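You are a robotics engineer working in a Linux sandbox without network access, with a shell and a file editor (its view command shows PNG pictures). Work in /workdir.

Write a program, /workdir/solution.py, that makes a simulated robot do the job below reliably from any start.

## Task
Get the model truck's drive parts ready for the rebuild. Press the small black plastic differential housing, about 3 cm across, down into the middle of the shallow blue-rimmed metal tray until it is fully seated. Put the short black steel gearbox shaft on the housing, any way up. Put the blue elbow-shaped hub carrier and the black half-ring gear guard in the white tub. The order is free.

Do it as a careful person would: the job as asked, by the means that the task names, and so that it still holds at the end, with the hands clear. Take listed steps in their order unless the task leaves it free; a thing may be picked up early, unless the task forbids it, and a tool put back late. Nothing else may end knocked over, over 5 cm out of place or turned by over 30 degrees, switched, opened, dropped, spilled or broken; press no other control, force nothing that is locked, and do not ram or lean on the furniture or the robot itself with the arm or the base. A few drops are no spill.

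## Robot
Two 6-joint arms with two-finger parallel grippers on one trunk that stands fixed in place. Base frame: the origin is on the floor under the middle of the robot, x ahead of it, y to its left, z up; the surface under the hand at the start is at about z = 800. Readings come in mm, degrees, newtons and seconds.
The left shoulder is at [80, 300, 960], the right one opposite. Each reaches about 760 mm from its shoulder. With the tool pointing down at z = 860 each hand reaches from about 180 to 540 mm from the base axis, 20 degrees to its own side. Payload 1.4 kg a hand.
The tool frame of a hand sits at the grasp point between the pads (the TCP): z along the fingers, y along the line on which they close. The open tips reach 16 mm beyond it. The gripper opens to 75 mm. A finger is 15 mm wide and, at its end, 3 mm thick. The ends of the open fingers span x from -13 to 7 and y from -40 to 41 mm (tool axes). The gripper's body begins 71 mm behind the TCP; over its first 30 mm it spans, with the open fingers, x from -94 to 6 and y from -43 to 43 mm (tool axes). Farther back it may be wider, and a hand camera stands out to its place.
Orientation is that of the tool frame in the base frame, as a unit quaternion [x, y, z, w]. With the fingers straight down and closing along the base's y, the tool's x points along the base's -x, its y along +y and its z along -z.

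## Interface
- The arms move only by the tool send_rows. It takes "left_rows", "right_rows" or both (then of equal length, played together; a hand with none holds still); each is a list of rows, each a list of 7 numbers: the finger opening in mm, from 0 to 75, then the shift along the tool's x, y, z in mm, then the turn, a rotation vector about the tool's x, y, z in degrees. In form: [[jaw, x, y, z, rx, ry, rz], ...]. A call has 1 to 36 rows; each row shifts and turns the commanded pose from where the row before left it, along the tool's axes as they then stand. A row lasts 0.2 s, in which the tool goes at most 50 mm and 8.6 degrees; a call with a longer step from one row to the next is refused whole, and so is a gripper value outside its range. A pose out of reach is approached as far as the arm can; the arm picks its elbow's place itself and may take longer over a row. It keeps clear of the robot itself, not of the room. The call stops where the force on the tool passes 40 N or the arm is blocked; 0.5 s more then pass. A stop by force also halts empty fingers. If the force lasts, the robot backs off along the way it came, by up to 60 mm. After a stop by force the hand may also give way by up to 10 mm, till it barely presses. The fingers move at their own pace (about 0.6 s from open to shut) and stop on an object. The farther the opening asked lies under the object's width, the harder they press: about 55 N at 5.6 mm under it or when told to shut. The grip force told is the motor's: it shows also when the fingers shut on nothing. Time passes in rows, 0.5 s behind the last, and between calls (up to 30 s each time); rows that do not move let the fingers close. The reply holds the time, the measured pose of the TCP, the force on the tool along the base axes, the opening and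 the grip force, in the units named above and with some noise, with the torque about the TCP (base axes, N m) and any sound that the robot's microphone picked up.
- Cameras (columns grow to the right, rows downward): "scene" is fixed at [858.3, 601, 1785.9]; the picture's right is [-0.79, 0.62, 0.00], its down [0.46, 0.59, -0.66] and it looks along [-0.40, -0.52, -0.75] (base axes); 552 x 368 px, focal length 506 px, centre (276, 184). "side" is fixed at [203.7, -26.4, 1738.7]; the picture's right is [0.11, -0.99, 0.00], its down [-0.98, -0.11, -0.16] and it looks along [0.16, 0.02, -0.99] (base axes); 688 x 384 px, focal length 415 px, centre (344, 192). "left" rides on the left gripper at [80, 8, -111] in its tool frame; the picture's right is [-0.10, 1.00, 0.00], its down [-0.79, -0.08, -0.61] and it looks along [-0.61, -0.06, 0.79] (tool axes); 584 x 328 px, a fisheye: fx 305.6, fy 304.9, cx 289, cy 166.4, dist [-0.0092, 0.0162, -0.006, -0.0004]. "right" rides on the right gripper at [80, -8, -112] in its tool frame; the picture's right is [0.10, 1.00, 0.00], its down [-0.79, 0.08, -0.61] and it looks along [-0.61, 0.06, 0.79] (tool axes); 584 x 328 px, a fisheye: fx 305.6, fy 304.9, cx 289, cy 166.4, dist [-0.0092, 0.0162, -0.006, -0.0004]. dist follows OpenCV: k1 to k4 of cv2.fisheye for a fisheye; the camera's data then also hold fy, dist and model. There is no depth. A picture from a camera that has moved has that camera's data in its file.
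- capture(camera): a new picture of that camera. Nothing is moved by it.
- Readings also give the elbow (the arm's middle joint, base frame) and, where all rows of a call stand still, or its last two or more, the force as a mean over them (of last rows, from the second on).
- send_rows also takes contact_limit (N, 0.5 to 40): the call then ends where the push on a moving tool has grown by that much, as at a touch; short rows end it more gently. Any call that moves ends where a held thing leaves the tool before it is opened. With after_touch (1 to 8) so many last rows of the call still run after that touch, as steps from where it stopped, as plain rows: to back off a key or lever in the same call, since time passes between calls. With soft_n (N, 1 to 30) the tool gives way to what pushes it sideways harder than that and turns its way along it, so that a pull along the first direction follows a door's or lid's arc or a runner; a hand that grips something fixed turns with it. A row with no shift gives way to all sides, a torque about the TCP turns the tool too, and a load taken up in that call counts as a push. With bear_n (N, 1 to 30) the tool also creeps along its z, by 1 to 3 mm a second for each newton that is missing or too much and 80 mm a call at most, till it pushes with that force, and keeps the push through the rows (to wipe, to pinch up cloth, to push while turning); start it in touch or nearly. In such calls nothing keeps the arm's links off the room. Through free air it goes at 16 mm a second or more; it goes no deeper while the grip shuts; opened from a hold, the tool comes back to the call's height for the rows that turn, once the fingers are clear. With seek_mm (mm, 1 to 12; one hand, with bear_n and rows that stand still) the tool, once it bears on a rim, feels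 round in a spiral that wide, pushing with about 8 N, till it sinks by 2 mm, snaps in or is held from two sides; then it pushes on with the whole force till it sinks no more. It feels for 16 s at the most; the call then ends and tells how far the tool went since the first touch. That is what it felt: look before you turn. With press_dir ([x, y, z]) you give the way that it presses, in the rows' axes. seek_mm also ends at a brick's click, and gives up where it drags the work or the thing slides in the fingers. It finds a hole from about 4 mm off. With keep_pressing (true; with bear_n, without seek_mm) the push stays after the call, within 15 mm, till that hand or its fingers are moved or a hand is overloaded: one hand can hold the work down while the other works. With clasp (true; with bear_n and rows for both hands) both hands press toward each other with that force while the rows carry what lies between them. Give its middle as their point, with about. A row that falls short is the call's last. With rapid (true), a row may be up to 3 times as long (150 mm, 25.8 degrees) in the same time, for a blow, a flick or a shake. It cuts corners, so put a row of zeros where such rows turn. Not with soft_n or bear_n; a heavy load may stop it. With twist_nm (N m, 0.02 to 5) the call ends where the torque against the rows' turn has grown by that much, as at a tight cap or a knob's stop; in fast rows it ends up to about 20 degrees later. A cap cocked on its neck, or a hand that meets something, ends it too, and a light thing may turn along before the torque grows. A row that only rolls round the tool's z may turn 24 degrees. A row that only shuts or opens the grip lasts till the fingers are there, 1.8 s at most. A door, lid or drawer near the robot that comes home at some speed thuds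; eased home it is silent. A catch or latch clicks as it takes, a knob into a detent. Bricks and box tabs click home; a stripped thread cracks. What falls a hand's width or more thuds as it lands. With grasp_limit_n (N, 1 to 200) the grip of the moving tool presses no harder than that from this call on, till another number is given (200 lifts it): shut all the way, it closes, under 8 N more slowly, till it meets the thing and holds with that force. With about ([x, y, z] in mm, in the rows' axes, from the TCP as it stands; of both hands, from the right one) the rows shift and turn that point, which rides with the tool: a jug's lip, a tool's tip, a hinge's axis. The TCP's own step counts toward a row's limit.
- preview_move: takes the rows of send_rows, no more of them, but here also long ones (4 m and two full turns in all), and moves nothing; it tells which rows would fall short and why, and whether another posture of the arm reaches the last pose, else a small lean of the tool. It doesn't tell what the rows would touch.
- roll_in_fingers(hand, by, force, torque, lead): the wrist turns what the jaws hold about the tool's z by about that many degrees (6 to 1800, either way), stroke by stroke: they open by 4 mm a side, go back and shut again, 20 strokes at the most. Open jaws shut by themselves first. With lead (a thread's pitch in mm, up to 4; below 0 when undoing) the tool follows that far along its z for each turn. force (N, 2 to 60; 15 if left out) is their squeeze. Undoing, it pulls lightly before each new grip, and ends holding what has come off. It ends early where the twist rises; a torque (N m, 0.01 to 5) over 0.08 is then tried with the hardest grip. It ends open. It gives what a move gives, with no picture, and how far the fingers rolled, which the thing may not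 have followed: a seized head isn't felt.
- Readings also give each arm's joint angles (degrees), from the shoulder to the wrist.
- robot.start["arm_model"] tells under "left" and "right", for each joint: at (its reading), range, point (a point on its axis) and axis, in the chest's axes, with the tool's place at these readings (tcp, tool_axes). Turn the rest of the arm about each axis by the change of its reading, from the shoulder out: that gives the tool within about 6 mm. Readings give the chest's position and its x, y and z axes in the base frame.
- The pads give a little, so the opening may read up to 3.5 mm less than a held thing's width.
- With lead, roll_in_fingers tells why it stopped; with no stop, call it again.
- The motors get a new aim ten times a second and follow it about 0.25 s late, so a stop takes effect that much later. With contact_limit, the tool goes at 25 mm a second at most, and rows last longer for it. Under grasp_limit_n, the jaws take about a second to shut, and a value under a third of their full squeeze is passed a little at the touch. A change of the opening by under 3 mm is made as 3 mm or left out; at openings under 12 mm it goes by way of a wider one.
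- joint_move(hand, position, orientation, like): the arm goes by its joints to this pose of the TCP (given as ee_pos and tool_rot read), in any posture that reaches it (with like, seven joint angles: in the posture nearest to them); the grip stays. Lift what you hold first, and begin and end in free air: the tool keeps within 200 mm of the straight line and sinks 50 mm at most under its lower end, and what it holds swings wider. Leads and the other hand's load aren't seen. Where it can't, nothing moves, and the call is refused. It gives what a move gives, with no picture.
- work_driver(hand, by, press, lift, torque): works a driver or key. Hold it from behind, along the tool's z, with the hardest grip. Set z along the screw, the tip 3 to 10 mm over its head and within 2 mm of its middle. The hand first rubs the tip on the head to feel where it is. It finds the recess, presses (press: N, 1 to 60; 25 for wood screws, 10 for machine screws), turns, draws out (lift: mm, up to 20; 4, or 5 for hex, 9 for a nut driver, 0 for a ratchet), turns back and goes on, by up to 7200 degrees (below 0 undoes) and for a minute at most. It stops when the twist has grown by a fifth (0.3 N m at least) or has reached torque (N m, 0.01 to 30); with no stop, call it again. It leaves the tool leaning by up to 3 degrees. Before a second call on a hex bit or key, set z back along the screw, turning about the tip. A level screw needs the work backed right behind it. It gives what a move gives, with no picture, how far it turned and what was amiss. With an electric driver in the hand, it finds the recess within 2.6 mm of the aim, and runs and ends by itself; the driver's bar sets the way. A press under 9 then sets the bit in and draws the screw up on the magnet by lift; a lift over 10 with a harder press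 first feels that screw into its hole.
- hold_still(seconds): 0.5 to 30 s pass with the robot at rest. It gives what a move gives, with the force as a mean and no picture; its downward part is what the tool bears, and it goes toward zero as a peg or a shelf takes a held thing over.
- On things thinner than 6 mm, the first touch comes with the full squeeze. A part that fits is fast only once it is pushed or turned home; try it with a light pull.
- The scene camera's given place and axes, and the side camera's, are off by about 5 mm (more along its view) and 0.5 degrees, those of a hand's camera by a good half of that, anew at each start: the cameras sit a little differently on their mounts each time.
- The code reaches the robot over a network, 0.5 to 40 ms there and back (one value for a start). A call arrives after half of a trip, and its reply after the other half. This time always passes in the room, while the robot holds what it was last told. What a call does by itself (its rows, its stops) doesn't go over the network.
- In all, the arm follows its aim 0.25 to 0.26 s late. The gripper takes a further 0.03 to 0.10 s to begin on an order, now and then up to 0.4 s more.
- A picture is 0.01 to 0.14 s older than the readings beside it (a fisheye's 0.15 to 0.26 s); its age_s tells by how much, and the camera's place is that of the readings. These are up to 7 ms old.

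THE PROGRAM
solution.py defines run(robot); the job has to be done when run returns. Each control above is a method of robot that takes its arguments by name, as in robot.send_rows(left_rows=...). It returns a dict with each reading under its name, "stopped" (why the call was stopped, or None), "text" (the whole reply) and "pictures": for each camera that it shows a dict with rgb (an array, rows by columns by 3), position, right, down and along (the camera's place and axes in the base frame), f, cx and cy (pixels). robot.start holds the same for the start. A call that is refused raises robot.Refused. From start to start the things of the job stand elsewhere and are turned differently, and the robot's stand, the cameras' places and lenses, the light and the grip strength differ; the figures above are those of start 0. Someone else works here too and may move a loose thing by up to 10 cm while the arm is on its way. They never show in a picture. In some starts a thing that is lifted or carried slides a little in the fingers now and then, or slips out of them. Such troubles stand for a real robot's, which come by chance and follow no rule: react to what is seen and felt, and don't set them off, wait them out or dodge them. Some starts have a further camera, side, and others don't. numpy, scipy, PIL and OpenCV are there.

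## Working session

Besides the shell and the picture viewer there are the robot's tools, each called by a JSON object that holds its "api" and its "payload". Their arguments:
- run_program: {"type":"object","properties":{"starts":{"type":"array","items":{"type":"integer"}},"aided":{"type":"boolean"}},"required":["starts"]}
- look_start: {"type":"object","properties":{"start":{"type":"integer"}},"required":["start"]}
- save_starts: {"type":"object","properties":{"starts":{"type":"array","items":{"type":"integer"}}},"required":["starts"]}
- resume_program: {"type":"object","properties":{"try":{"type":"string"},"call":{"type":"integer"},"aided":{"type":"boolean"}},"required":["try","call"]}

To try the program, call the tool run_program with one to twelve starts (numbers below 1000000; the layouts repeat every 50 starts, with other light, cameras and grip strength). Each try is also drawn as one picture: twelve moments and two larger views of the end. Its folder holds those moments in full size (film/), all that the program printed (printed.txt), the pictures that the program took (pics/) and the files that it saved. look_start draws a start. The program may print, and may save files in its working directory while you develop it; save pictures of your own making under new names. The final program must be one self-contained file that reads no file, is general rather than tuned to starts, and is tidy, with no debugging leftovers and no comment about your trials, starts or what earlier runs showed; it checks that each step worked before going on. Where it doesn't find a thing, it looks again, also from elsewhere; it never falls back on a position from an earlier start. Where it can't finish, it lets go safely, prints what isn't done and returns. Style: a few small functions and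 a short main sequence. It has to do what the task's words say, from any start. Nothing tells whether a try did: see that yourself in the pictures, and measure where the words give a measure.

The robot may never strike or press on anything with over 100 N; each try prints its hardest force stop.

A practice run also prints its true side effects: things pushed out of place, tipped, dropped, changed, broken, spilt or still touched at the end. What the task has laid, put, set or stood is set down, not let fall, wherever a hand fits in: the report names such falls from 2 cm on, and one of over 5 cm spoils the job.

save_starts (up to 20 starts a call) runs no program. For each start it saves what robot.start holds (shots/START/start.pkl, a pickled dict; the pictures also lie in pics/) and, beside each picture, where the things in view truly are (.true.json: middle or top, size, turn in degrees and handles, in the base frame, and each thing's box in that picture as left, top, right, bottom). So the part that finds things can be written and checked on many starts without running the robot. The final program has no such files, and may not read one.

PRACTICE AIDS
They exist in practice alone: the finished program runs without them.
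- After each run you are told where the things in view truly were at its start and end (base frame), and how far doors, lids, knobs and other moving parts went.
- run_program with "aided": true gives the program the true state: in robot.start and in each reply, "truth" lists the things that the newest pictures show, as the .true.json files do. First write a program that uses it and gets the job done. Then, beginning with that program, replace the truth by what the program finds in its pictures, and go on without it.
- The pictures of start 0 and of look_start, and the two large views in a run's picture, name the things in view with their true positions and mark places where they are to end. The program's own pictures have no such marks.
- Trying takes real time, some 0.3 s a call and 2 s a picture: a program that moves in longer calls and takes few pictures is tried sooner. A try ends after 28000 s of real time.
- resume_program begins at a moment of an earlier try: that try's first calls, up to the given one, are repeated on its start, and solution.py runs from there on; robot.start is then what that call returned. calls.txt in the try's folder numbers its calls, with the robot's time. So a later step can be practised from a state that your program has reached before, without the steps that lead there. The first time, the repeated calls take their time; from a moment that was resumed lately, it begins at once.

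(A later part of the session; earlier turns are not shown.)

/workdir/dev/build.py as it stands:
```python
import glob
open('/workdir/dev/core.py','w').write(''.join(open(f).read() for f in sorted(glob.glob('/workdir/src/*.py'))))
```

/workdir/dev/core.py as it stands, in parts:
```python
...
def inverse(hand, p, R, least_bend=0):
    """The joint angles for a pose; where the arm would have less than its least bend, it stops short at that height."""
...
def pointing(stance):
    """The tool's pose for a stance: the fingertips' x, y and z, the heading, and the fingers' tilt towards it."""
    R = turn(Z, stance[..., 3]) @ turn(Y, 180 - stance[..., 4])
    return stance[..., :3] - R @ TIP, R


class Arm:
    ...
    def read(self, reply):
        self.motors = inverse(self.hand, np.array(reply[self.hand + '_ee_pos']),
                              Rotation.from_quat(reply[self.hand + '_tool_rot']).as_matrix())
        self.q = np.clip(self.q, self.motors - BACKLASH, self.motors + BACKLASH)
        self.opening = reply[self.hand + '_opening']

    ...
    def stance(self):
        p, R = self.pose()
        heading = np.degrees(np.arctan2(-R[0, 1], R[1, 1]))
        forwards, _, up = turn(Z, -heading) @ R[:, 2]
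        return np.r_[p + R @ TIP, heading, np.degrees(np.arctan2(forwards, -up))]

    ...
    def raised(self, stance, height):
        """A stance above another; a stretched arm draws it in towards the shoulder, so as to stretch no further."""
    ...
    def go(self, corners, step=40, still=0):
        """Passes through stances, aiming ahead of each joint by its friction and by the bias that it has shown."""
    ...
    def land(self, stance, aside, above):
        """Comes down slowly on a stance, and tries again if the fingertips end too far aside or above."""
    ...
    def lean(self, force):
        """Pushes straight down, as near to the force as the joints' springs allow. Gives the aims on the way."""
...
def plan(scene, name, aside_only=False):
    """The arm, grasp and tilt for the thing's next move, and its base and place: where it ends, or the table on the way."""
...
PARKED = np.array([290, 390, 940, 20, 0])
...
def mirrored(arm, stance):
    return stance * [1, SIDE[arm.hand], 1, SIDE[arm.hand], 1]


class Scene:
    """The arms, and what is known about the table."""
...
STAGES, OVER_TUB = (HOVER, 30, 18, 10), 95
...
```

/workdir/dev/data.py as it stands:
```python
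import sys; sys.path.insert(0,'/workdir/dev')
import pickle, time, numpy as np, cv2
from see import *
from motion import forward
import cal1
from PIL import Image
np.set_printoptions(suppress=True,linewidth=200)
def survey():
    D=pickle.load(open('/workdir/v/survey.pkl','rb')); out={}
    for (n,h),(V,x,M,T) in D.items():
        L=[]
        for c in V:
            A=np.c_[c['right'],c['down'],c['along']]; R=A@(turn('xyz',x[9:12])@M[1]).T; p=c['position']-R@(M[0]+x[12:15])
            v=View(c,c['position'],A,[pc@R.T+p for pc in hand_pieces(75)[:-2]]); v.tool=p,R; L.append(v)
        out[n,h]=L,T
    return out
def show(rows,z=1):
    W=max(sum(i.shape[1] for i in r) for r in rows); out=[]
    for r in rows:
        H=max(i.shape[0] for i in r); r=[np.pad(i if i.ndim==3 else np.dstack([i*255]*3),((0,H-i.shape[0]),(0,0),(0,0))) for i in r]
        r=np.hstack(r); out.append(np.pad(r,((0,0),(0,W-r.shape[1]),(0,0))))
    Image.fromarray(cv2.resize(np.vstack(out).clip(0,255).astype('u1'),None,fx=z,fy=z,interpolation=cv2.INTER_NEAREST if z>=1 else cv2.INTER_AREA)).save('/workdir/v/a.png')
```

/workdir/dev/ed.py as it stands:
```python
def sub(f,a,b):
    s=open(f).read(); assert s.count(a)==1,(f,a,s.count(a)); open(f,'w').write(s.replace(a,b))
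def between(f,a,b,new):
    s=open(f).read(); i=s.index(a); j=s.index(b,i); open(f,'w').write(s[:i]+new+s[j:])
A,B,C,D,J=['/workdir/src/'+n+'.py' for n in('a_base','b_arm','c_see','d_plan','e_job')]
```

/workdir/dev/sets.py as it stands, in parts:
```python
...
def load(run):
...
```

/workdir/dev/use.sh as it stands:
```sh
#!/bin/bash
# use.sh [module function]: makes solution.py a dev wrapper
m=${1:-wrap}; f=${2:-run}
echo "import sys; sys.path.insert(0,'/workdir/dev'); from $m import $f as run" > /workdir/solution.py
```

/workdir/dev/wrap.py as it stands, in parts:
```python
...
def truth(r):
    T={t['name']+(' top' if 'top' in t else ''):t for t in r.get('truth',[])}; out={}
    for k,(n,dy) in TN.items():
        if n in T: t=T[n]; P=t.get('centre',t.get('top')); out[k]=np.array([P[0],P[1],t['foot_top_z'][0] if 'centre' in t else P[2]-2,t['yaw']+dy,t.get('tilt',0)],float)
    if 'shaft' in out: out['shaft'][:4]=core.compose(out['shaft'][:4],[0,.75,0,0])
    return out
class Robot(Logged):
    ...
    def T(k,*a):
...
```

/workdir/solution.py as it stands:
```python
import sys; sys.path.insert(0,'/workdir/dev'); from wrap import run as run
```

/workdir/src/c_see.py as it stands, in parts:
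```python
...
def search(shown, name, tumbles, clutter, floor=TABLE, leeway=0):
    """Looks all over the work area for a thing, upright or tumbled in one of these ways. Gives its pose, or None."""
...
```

```bash
cd /workdir && cat dev/rep.py | head -50; cat > dev/calls.py <<'E'
"""calls.py RUNDIR a b: per-call stance, force and truth of tray/housing/shaft"""
import sys; sys.path.insert(0,'/workdir/dev')
from rep import *
d,a,b=sys.argv[1],int(sys.argv[2]),int(sys.argv[3]); hand=sys.argv[4]
L=pickle.load(open('/workdir/runs/'+d+'/log.pkl','rb')); i=0; T={}
np.set_printoptions(precision=1,suppress=True,linewidth=220)
for n,k,rep in L:
    if n in('note','start'): continue
    i+=1; T.update(truth(rep))
    if a<=i<=b and n!='capture':
        print(i,len(k.get(hand+'_rows',[])),np.array(rep[hand+'_ee_pos']),np.array(rep[hand+'_force']),rep[hand+'_opening'],'|',*[f'{x[0]}{T[x][:5]}' for x in('tray','housing','shaft')])
E
python dev/calls.py 062_start108 224 236 left
```

```text
"""replay a wrap log offline: views (with calibration as in the run), truth at each picture"""
import sys; sys.path.insert(0,'/workdir/dev')
import build, core, pickle, time
from core import *
from wrap import truth
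from data import show
np.set_printoptions(suppress=True,linewidth=220,precision=1)
core.TRACE=lambda *a:None
class R: Refused=KeyError
def replay(run,survey=True):
    L=pickle.load(open(f'/workdir/runs/{run}/log.pkl','rb')); r=R(); r.start=L[0][2]; arms={h:Arm(r,h) for h in SIDE}; V=[]; clutter=np.zeros((0,3)); T=truth(r.start); notes=[]
    cal=[k['errors'] for n,k,_ in L if n=='note' and k['kind']=='cal']
    if cal:
        for a,e in zip(arms.values(),cal[-1]): a.correct(e)
    for n,k,rep in L:
        if n=='send_rows':
            for h,a in arms.items():
                if h+'_rows' in k: a.read(rep)
        if n=='capture' and k['camera'] in SIDE:
            h=k['camera']; T={**T,**truth(rep)}; v=View(arms[h],rep['pictures'][h],clutter); v.T=T; v.stance=arms[h].stance(); v.tool=arms[h].pose(); v.opening=arms[h].opening; V.append(v)
        if n=='note':
            notes.append((len(V)-1,k))
            if k['kind']=='survey': clutter=k['clutter']
    return arms,V,notes
def gam(im,g=.65): return (255*(im/255)**g)
def outline(v,pieces,im,z=1,col=(255,0,0),off=(0,0)):
    for pc in pieces:
        cv2.polylines(im,[cv2.convexHull((((v.pixels(pc)-off)+.5)*z-.5).round().astype(np.int32))],True,col,1)
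def crop(v,centre,r=40,size=240,draw=(),key=None):
    c=v.pixels(np.array(centre,float)); h=int(r*305/np.linalg.norm(centre-v.at)); x0,y0=(c-h).astype(int)
    src=gam(v.picture['rgb']).astype('u1') if key is None else (np.dstack([key]*3)*255).astype('u1')
    z=size/(2*h); im=cv2.warpAffine(src,np.array([[z,0,(-x0+.5)*z-.5],[0,z,(-y0+.5)*z-.5]]),(size,size),flags=cv2.INTER_CUBIC)
    for pcs,col in draw: outline(v,pcs,im,z,col,(x0,y0))
    return im
224 8 [593.5  -2.  849.7] [-4.2  3.   1.4] 8.6 | t[584.   7. 800.  66.   0.] h[586.   5. 802. -13.   0.] s[ 588.9    2.3  828.  -191.     2. ]
226 15 [590.9   0.  835.9] [-6.3  2.8  0.6] 8.6 | t[584.   7. 800.  66.   0.] h[586.   5. 802. -13.   0.] s[ 585.9    4.3  815.  -191.     0. ]
227 7 [590.4   1.3 838.4] [ 2.7 -2.1 -2.6] 8.6 | t[584.   7. 800.  66.   0.] h[586.   5. 802. -13.   0.] s[ 584.9    5.3  816.  -190.     0. ]
228 5 [591.4   0.6 836.3] [-4.   2.8  0.1] 8.6 | t[584.   7. 800.  66.   0.] h[586.   5. 802. -13.   0.] s[ 585.9    5.3  815.  -191.     0. ]
229 7 [590.   -0.3 839.9] [-0.2  1.  -3.1] 8.6 | t[584.   7. 800.  66.   0.] h[586.   5. 802. -13.   0.] s[ 585.9    6.3  818.  -191.     0. ]
230 6 [592.6  -4.2 842.4] [-9.5  6.5 -0.1] 8.6 | t[584.   7. 800.  66.   0.] h[586.   5. 802. -13.   0.] s[ 588.9    2.3  821.  -191.     1. ]
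231 4 [588.6  -0.7 840.9] [ 4.8 -4.  -1.2] 8.6 | t[584.   7. 800.  66.   0.] h[586.   5. 802. -13.   0.] s[ 584.9    5.3  819.  -191.     0. ]
232 7 [591.7  -3.5 842.3] [-6.1  4.6  0.1] 8.6 | t[584.   7. 800.  66.   0.] h[586.   5. 802. -13.   0.] s[ 587.9    3.3  821.  -191.     1. ]
233 7 [593.4  -5.5 843.6] [-0.9  1.3  1.3] 8.6 | t[584.   7. 800.  66.   0.] h[586.   5. 802. -13.   0.] s[ 589.9    1.3  822.  -191.     1. ]
234 3 [593.3  -5.6 843.5] [-1.8  1.7  0.4] 16.4 | t[584.   7. 800.  66.   0.] h[586.   5. 802. -13.   0.] s[ 597.8    1.3  812.  -196.     1. ]
235 9 [588.2  -2.4 855.3] [-5.2  4.4 -2.1] 16.4 | t[584.   7. 800.  66.   0.] h[586.   5. 802. -13.   0.] s[ 597.8    1.3  812.  -196.     1. ]
236 10 [524.1  38.7 919.9] [-0.3 -0.7 -1.8] 16.4 | t[584.   7. 800.  66.   0.] h[586.   5. 802. -13.   0.] s[ 597.8    1.3  812.  -196.     1. ]
```

```bash
cd /workdir && cat > dev/lands.py <<'E'
"""landing sequences of the housing and the shaft on their bases"""
import sys,glob,re,numpy as np
np.set_printoptions(precision=1,suppress=True,linewidth=220)
S=[]
for d in sorted(sum([glob.glob(f'/workdir/runs/{a}*') for a in sys.argv[1:]],[])):
    seq=[]; plan=''
    L=open(d+'/trace.txt').read().split('\n')
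    for l in L:
        if 'PLAN' in l: plan=l; seq=[]
        if ' land ' in l: seq.append([float(x) for x in re.search(r'\[(.*?)\]',l)[1].split()])
        if ' placed ' in l and re.search(r'\] \d+ (tray|housing) ',plan): S.append((d[14:],plan.split()[3],int(re.search(r'b(\d+)',l)[1]),np.array(seq))); seq=[]
        if ' gripped ' in l: seq=[]
for name in('housing','shaft'):
    T=[s for s in S if s[1]==name]; print(name,len(T),'tries',np.bincount([len(s[3]) for s in T]))
    for k in range(9):
        r=np.array([s[3][k] for s in T if len(s[3])>k])
        if len(r): print(k,len(r),'aside',np.percentile(np.hypot(*r[:,:2].T),[25,50,75,90]),'z',np.percentile(r[:,2],[10,25,50,75,90]))
    for s in T:
        if np.hypot(*s[3][-1,:2])>1.6 or s[3][-1,2]>3: print('  ',s[0],s[2],*[f'({np.hypot(*r[:2]):.1f},{r[2]:.1f})' for r in s[3]])
E
python dev/lands.py 046 053 057 058 059 060 061 062
```

```text
housing 75 tries [ 0 37 21  1  3 13]
0 75 aside [0.7 1.3 1.8 2.5] z [-0.9  0.   0.9  2.   3.5]
1 38 aside [0.8 1.2 2.1 2.8] z [-0.1  0.6  1.8  3.8  4.8]
2 17 aside [1.5 2.1 3.  3.8] z [3.2 3.7 4.7 5.2 6.1]
3 16 aside [1.  1.6 2.5 3.7] z [2.  3.  4.5 5.1 5.3]
4 13 aside [0.7 1.1 1.7 4. ] z [-0.6  1.6  2.2  4.1  6.4]
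   046_start34 35 (1.4,-1.7) (1.3,1.8) (3.8,2.7) (2.1,4.5) (4.4,4.1)
   053_start53 36 (1.6,0.9) (2.1,0.2) (0.7,4.7) (3.9,5.1) (2.4,3.1)
   060_start76 39 (4.2,7.1) (2.7,7.1) (1.5,6.9) (4.9,5.3) (1.7,7.0)
   060_start76 52 (1.4,9.7) (3.0,7.0) (2.6,4.6) (0.8,4.2) (1.1,4.2)
   061_start80 32 (4.0,3.2) (1.3,3.0) (0.6,3.6) (1.6,3.2) (0.4,3.1)
   062_start109 31 (1.6,1.1) (4.0,5.2) (4.5,5.5) (2.8,5.4) (4.9,8.9)
shaft 56 tries [ 0 24 12  4  4 12]
0 56 aside [0.9 1.3 1.8 2.8] z [-1.1 -0.5  0.5  1.6  3. ]
1 32 aside [0.5 1.  1.6 3.4] z [-0.9  0.3  1.6  3.1  4.8]
2 20 aside [0.6 1.2 2.4 3.1] z [0.7 1.4 2.  3.5 5.2]
3 16 aside [0.8 1.2 2.2 3. ] z [0.2 0.9 1.7 2.5 4.3]
4 12 aside [0.7 1.5 2.7 3.5] z [-0.3  0.9  1.5  2.1  3.1]
   046_start34 34 (1.8,-0.5) (3.0,5.3) (4.8,5.2) (4.9,4.3) (3.6,2.0)
   046_start36 35 (4.6,1.1) (4.1,3.2) (4.6,5.6) (2.8,4.3) (2.1,2.0)
   046_start39 36 (4.0,5.2) (2.5,6.0) (0.9,3.2) (0.8,1.6) (2.7,-0.9)
   046_start59 42 (1.4,2.9) (0.3,2.0) (0.8,1.9) (2.2,2.1) (2.1,0.1)
   053_start58 42 (1.5,2.1) (1.0,2.9) (0.5,2.2) (1.6,1.8) (0.9,3.1)
   053_start63 34 (1.0,2.2) (1.4,-1.8) (2.9,2.9) (0.7,3.8) (2.7,2.6)
   062_start108 41 (1.6,-0.6) (1.3,-0.1) (2.4,5.9) (1.2,5.8) (3.9,7.2)
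```

```bash
cd /workdir && cat > dev/landexp.py <<'E'
import sys; sys.path.insert(0,'/workdir/dev')
import build, core, pickle, numpy as np
from core import *
core.TRACE=lambda *a:None
def run(robot):
    sc=Scene(robot); out=[]; rng=np.random.default_rng(int(robot.start['left_ee_pos'][0]*10))
    for arm in sc.arms:
        other=sc.arms[arm is sc.arms[0]]; other.go([other.raised(other.stance(),30),mirrored(other,PARKED)],still=1)
        for rep in range(4):
            want=rng.uniform(28,46); tilt=rng.choice([20,34,40]); h=rng.uniform(-60,-20); y=rng.uniform(0,80)
            c=np.array([mirrored(arm,np.array([x,y,890,h,tilt])) for x in range(480,700,2)])
            st=c[np.argmin(np.abs(inverse(arm.hand,*pointing(c))[:,2]-want))]
            for var in rng.permutation(4):
                arm.go([arm.raised(st,85)])
                for hh in STAGES: arm.go(arm.raised(st,hh),step=max(hh/8,1),still=1)
                E=[]
                for k in range(4):
                    if k:
                        b=arm.bias
                        if var<3: arm.go(arm.raised(st,(9,9,16)[var]),step=1.5)
                        if var: arm.bias=b
                    arm.go(st,step=1,still=1); E.append((arm.stance()-st)[:3])
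                out.append((var,want,np.array(E)))
        arm.go([arm.raised(st,60),mirrored(arm,PARKED)])
    pickle.dump(out,open('out.pkl','wb'))
E
dev/use.sh landexp
```

```text
(no output)
```

{"api": "run_program", "payload": {"starts": [108,109,34], "aided": true}}

```text
start 108: the program ran to its end; ended at 803 s after 364 calls; force stops 0; side effects: none; picture: runs/063_start108/film.png
truly, at the start (base frame, mm): differential housing middle [386.0, -59.0, 806.0], turned 5.0 degrees; blue parts tray top [585.0, 5.0, 802.0], turned 64.0 degrees; gearbox shaft middle [462.0, -2.0, 805.0], turned 61.0 degrees; blue hub carrier middle [330.0, -97.0, 808.0], turned 67.0 degrees; screw tub middle [498.0, -156.0, 834.0], turned 160.0 degrees; gear guard middle [483.0, 116.0, 810.0], turned 26.0 degrees; front right wheel hub middle [517.0, 359.0, 854.0], turned to 0.0 degrees (shut 0.0, open 360.0); 8 mm socket screw middle [515.0, 274.0, 804.0], turned -90.0 degrees; swollen battery pack middle [525.0, -350.0, 815.0], turned -85.0 degrees; wire offcut middle [530.0, 215.0, 804.0], turned -90.0 degrees; outer pack socket middle [576.0, 258.0, 806.0], turned -16.0 degrees; black battery lead middle [593.0, 336.0, 852.0]; red battery lead middle [599.0, 334.0, 853.0]; wire offcut middle [512.0, 461.0, 804.0], turned -90.0 degrees; black power lead middle [594.0, 434.0, 873.0]; red power lead middle [599.0, 427.0, 877.0]
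truly, at the end (base frame, mm): differential housing middle [386.0, -59.0, 806.0], turned 5.0 degrees; blue parts tray top [585.0, 5.0, 802.0], turned 64.0 degrees; gearbox shaft middle [462.0, -2.0, 805.0], turned 61.0 degrees; blue hub carrier middle [330.0, -97.0, 808.0], turned 67.0 degrees; screw tub middle [498.0, -156.0, 834.0], turned 160.0 degrees; gear guard middle [483.0, 116.0, 810.0], turned 26.0 degrees; front right wheel hub middle [517.0, 359.0, 854.0], turned to 0.0 degrees (shut 0.0, open 360.0); wire offcut middle [512.0, 461.0, 804.0], turned -90.0 degrees; swollen battery pack middle [525.0, -350.0, 815.0], turned -85.0 degrees; 12 mm socket screw middle [512.0, 517.0, 804.0], turned -90.0 degrees; bullet connector middle [552.0, 525.0, 859.0], turned -90.0 degrees; black power lead middle [594.0, 434.0, 873.0]; front outer door latch middle [592.0, 447.0, 869.0], turned to 0.0 degrees (shut 0.0, open 90.0); red power lead middle [599.0, 427.0, 877.0]; black battery lead middle [593.0, 336.0, 852.0]; outer battery door middle [566.0, 507.0, 818.0], turned to 90.0 degrees (shut 0.0, open 90.0)
truly, parts that move: front right wheel hub turns from 0 (shut) to 360 (open) degrees: 0 at the start, 0 to 0 on the way, 0 at the end; steering wheel turns from -35 (shut) to 35 (open) degrees: -0 at the start, -0 to -0 on the way, -0 at the end; front outer door latch turns from 0 (shut) to 90 (open) degrees: 0 at the start, 0 to 0 on the way, 0 at the end; transmitter power switch slides from 0 (shut) to 8 (open) mm: 0 at the start, 0 to 0 on the way, 0 at the end; throttle trigger slides from 0 (shut) to 12 (open) mm: -0 at the start, -0 to -0 on the way, -0 at the end; outer battery door turns from 0 (shut) to 90 (open) degrees: 90 at the start, 90 to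 90 on the way, 90 at the end

start 109: the program ran to its end; ended at 828 s after 364 calls; force stops 0; side effects: none; picture: runs/063_start109/film.png
truly, at the start (base frame, mm): differential housing middle [409.0, 58.0, 806.0], turned 49.0 degrees; blue parts tray top [624.0, 33.0, 802.0], turned 58.0 degrees; gearbox shaft middle [421.0, -85.0, 805.0], turned -177.0 degrees; blue hub carrier middle [286.0, -82.0, 808.0], turned -21.0 degrees; screw tub middle [521.0, -105.0, 834.0], turned -91.0 degrees; gear guard middle [517.0, 50.0, 810.0], turned -84.0 degrees; 8 mm socket screw middle [565.0, 324.0, 804.0], turned -90.0 degrees; swollen battery pack middle [575.0, -300.0, 815.0], turned -85.0 degrees; wire offcut middle [580.0, 265.0, 804.0], turned -90.0 degrees; outer pack socket middle [626.0, 308.0, 806.0], turned -16.0 degrees; wire offcut middle [620.0, 246.0, 804.0], turned -90.0 degrees; black battery lead middle [643.0, 386.0, 852.0]; red battery lead middle [649.0, 384.0, 853.0]; wire offcut middle [562.0, 511.0, 804.0], turned -90.0 degrees; slanted shim middle [675.0, 360.0, 804.0], turned -108.0 degrees; wide wedge shim middle [681.0, 343.0, 804.0], turned -90.0 degrees
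truly, at the end (base frame, mm): differential housing middle [409.0, 58.0, 806.0], turned 49.0 degrees; blue parts tray top [624.0, 33.0, 802.0], turned 58.0 degrees; gearbox shaft middle [421.0, -85.0, 805.0], turned -177.0 degrees; blue hub carrier middle [286.0, -82.0, 808.0], turned -21.0 degrees; screw tub middle [521.0, -105.0, 834.0], turned -91.0 degrees; gear guard middle [517.0, 50.0, 810.0], turned -84.0 degrees; wire offcut middle [562.0, 511.0, 804.0], turned -90.0 degrees; swollen battery pack middle [575.0, -300.0, 815.0], turned -85.0 degrees; wire offcut middle [580.0, 265.0, 804.0], turned -90.0 degrees; 12 mm socket screw middle [562.0, 567.0, 804.0], turned -90.0 degrees; black battery lead middle [643.0, 386.0, 852.0]; red battery lead middle [649.0, 384.0, 853.0]; outer pack socket middle [626.0, 308.0, 806.0], turned -16.0 degrees; black power lead middle [644.0, 484.0, 873.0]; red power lead middle [649.0, 477.0, 877.0]; bullet connector middle [602.0, 575.0, 859.0], turned -90.0 degrees
truly, parts that move: steering wheel turns from -35 (shut) to 35 (open) degrees: -0 at the start, -0 to -0 on the way, -0 at the end; transmitter power switch slides from 0 (shut) to 8 (open) mm: 0 at the start, 0 to 0 on the way, 0 at the end; throttle trigger slides from 0 (shut) to 12 (open) mm: -0 at the start, -0 to -0 on the way, -0 at the end

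start 34: the program ran to its end; ended at 842 s after 364 calls; force stops 0; side effects: none; picture: runs/063_start34/film.png
truly, at the start (base frame, mm): differential housing middle [481.0, 165.0, 806.0], turned 93.0 degrees; blue parts tray top [521.0, -2.0, 802.0], turned 112.0 degrees; gearbox shaft middle [425.0, -178.0, 805.0], turned -139.0 degrees; blue hub carrier middle [318.0, -124.0, 808.0], turned 164.0 degrees; screw tub middle [534.0, -141.0, 834.0], turned -67.0 degrees; gear guard middle [585.0, 110.0, 810.0], turned -36.0 degrees; 8 mm socket screw middle [565.0, 324.0, 804.0], turned -90.0 degrees; swollen battery pack middle [575.0, -300.0, 815.0], turned -85.0 degrees; wire offcut middle [580.0, 265.0, 804.0], turned -90.0 degrees; wire offcut middle [620.0, 246.0, 804.0], turned -90.0 degrees; outer pack socket middle [626.0, 308.0, 806.0], turned -16.0 degrees; black battery lead middle [643.0, 386.0, 852.0]; red battery lead middle [649.0, 384.0, 853.0]; wire offcut middle [562.0, 511.0, 804.0], turned -90.0 degrees; slanted shim middle [675.0, 360.0, 804.0], turned -108.0 degrees; wide wedge shim middle [681.0, 343.0, 804.0], turned -90.0 degrees
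truly, at the end (base frame, mm): differential housing middle [481.0, 165.0, 806.0], turned 93.0 degrees; blue parts tray top [521.0, -2.0, 802.0], turned 112.0 degrees; gearbox shaft middle [425.0, -178.0, 805.0], turned -139.0 degrees; blue hub carrier middle [318.0, -124.0, 808.0], turned 164.0 degrees; screw tub middle [534.0, -141.0, 834.0], turned -67.0 degrees; gear guard middle [585.0, 110.0, 810.0], turned -36.0 degrees; swollen battery pack middle [575.0, -300.0, 815.0], turned -85.0 degrees; wire offcut middle [562.0, 511.0, 804.0], turned -90.0 degrees; wire offcut middle [580.0, 265.0, 804.0], turned -90.0 degrees; 12 mm socket screw middle [562.0, 567.0, 804.0], turned -90.0 degrees; black battery lead middle [643.0, 386.0, 852.0]; red battery lead middle [649.0, 384.0, 853.0]; black power lead middle [644.0, 484.0, 873.0]; bullet connector middle [602.0, 575.0, 859.0], turned -90.0 degrees; outer pack socket middle [626.0, 308.0, 806.0], turned -16.0 degrees; red power lead middle [649.0, 477.0, 877.0]
truly, parts that move: steering wheel turns from -35 (shut) to 35 (open) degrees: -0 at the start, -0 to -0 on the way, -0 at the end; transmitter power switch slides from 0 (shut) to 8 (open) mm: 0 at the start, 0 to 0 on the way, 0 at the end; throttle trigger slides from 0 (shut) to 12 (open) mm: -0 at the start, -0 to -0 on the way, -0 at the end
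```

```bash
cd /workdir && cat > /tmp/le.py <<'E'
import pickle,glob,sys,numpy as np
np.set_printoptions(precision=1,suppress=True,linewidth=220)
O=sum([pickle.load(open(f,'rb')) for f in glob.glob(f'/workdir/runs/{sys.argv[1]}*/out.pkl')],[])
for var in sorted({o[0] for o in O}):
    E=np.array([o[2] for o in O if o[0]==var]); print('variant',var,len(E))
    for k in range(E.shape[1]):
        a=np.hypot(*E[:,k,:2].T); z=E[:,k,2]; print('  ',k,'aside',np.percentile(a,[25,50,75,90]),'z',np.percentile(z,[10,25,50,75,90]),'ok %.2f'%((a<1.3)&(z<1.5)).mean())
E
python /tmp/le.py 063
```

```text
variant 0 24
   0 aside [0.8 1.4 2.  2.4] z [-2.8 -1.4  0.8  2.7  4.1] ok 0.38
   1 aside [0.8 1.1 1.7 3.2] z [-2.6 -0.5  1.   2.8  3.6] ok 0.38
   2 aside [0.9 1.3 1.7 2.3] z [-2.5 -0.5  1.4  2.4  3.9] ok 0.12
   3 aside [1.2 1.5 2.  2.9] z [-4.2 -0.6  1.4  4.6  6. ] ok 0.17
variant 1 24
   0 aside [0.7 1.3 2.  3.1] z [-4.3 -1.2 -0.   1.7  3.2] ok 0.33
   1 aside [1.  1.4 2.3 2.9] z [-5.7 -2.6 -1.9  0.6  3.8] ok 0.33
   2 aside [0.6 0.9 1.5 1.7] z [-3.  -1.6 -0.1  1.3  4.3] ok 0.50
   3 aside [1.  1.7 2.2 3. ] z [-4.2 -1.1  0.3  1.5  4.8] ok 0.33
variant 2 24
   0 aside [0.9 1.2 1.9 2.4] z [-4.6 -2.  -0.2  0.5  1.1] ok 0.54
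   1 aside [0.9 1.4 2.5 3.1] z [-4.4 -3.2 -1.5  0.5  1.7] ok 0.29
   2 aside [0.7 1.1 1.9 3.1] z [-5.8 -2.4  0.2  1.1  1.9] ok 0.54
   3 aside [0.8 1.1 1.6 2.9] z [-5.1 -1.6  0.3  1.1  3.4] ok 0.50
variant 3 24
   0 aside [0.7 1.2 1.7 2.3] z [-3.5 -2.4 -0.9  0.2  1.6] ok 0.46
   1 aside [0.6 0.9 1.8 2.7] z [-4.5 -2.4 -1.2  0.7  1.2] ok 0.67
   2 aside [0.5 0.9 1.4 2.3] z [-5.9 -2.8 -0.5  1.2  2.9] ok 0.62
   3 aside [0.5 1.1 2.  2.7] z [-4.1 -2.5 -1.6  0.4  2.5] ok 0.50
```

```bash
cd /workdir && python - <<'E'
import sys,glob,re,numpy as np
np.set_printoptions(precision=1,suppress=True,linewidth=220)
num=lambda l:[float(x) for x in re.search(r'\[(.*?)\]',l)[1].split()]
R={'housing':[],'shaft':[]}
for d in sorted(sum([glob.glob(f'/workdir/runs/{a}*') for a in '046 053 057 058 061 062'.split()],[])):
    for l in open(d+'/trace.txt'):
        if ' land ' in l: land=num(l)
        if ' placed ' in l: b=int(re.search(r'b(\d+)',l)[1])
        for n in R:
            if 'released '+n in l and np.hypot(*num(l)[:2])<30: v=num(l); R[n].append([np.hypot(*land[:2]),land[2],np.hypot(v[0]-4*(n=='shaft'),v[1]),b])
for n,r in R.items():
    r=np.array(r); print(n)
    for lo,hi in((-9,0),(0,1),(1,2),(2,3),(3,9)): m=(r[:,1]>=lo)&(r[:,1]<hi); print('  z',lo,hi,m.sum(),np.percentile(r[m,2],[50,90,100]) if m.any() else '')
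    for lo,hi in((0,.7),(.7,1.31),(1.31,2.5),(2.5,9)): m=(r[:,0]>=lo)&(r[:,0]<hi); print('  aside',lo,hi,m.sum(),np.percentile(r[m,2],[50,90,100]) if m.any() else '')
E
```

```text
housing
  z -9 0 12 [2.5 4.9 6.7]
  z 0 1 20 [1.7 3.2 3.6]
  z 1 2 17 [2.  3.8 5. ]
  z 2 3 11 [2.  3.2 3.2]
  z 3 9 4 [1.6 7.5 9.4]
  aside 0 0.7 26 [2.  3.2 6.7]
  aside 0.7 1.31 35 [2.2 3.6 5. ]
  aside 1.31 2.5 1 [0. 0. 0.]
  aside 2.5 9 2 [6.3 8.8 9.4]
shaft
  z -9 0 23 [ 2.1  4.2 28.2]
  z 0 1 17 [1.1 1.6 2.8]
  z 1 2 11 [1.4 2.4 4.5]
  z 2 3 3 [1.2 3.3 3.8]
  z 3 9 2 [4.7 7.6 8.4]
  aside 0 0.7 22 [1.8 4.  4.5]
  aside 0.7 1.31 28 [ 1.2  3.6 28.2]
  aside 1.31 2.5 2 [0.9 1.2 1.2]
  aside 2.5 9 4 [2.6 7.  8.4]
```

```bash
cd /workdir && python - <<'E'
import sys; sys.path.insert(0,'dev')
from ed import *
between(B,"    def land(self","    def lean(self",'''    def land(self, stance, aside, above):
        """Comes down slowly on a stance; tries again, ever less strictly, if the fingertips end too far aside or above."""
        bias_in_free_air = self.bias
        for tries in range(9):
            self.go(stance, step=1, still=1)
            (x, y, z), bias = (self.stance() - stance)[:3] / (1 + 0.15 * tries), self.bias
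            TRACE('land', *(self.stance() - stance)[:3])
            if np.hypot(x, y) > aside and tries < 8:
                self.go(self.raised(stance, 12), step=1.5)
                self.bias = bias
            elif z < above:
                return
        self.bias = bias_in_free_air

''')
E
python dev/build.py; dev/use.sh; rm -rf v/src_064; cp -r src v/src_064; awk 'length>125' src/*.py
```

```text
(no output)
```

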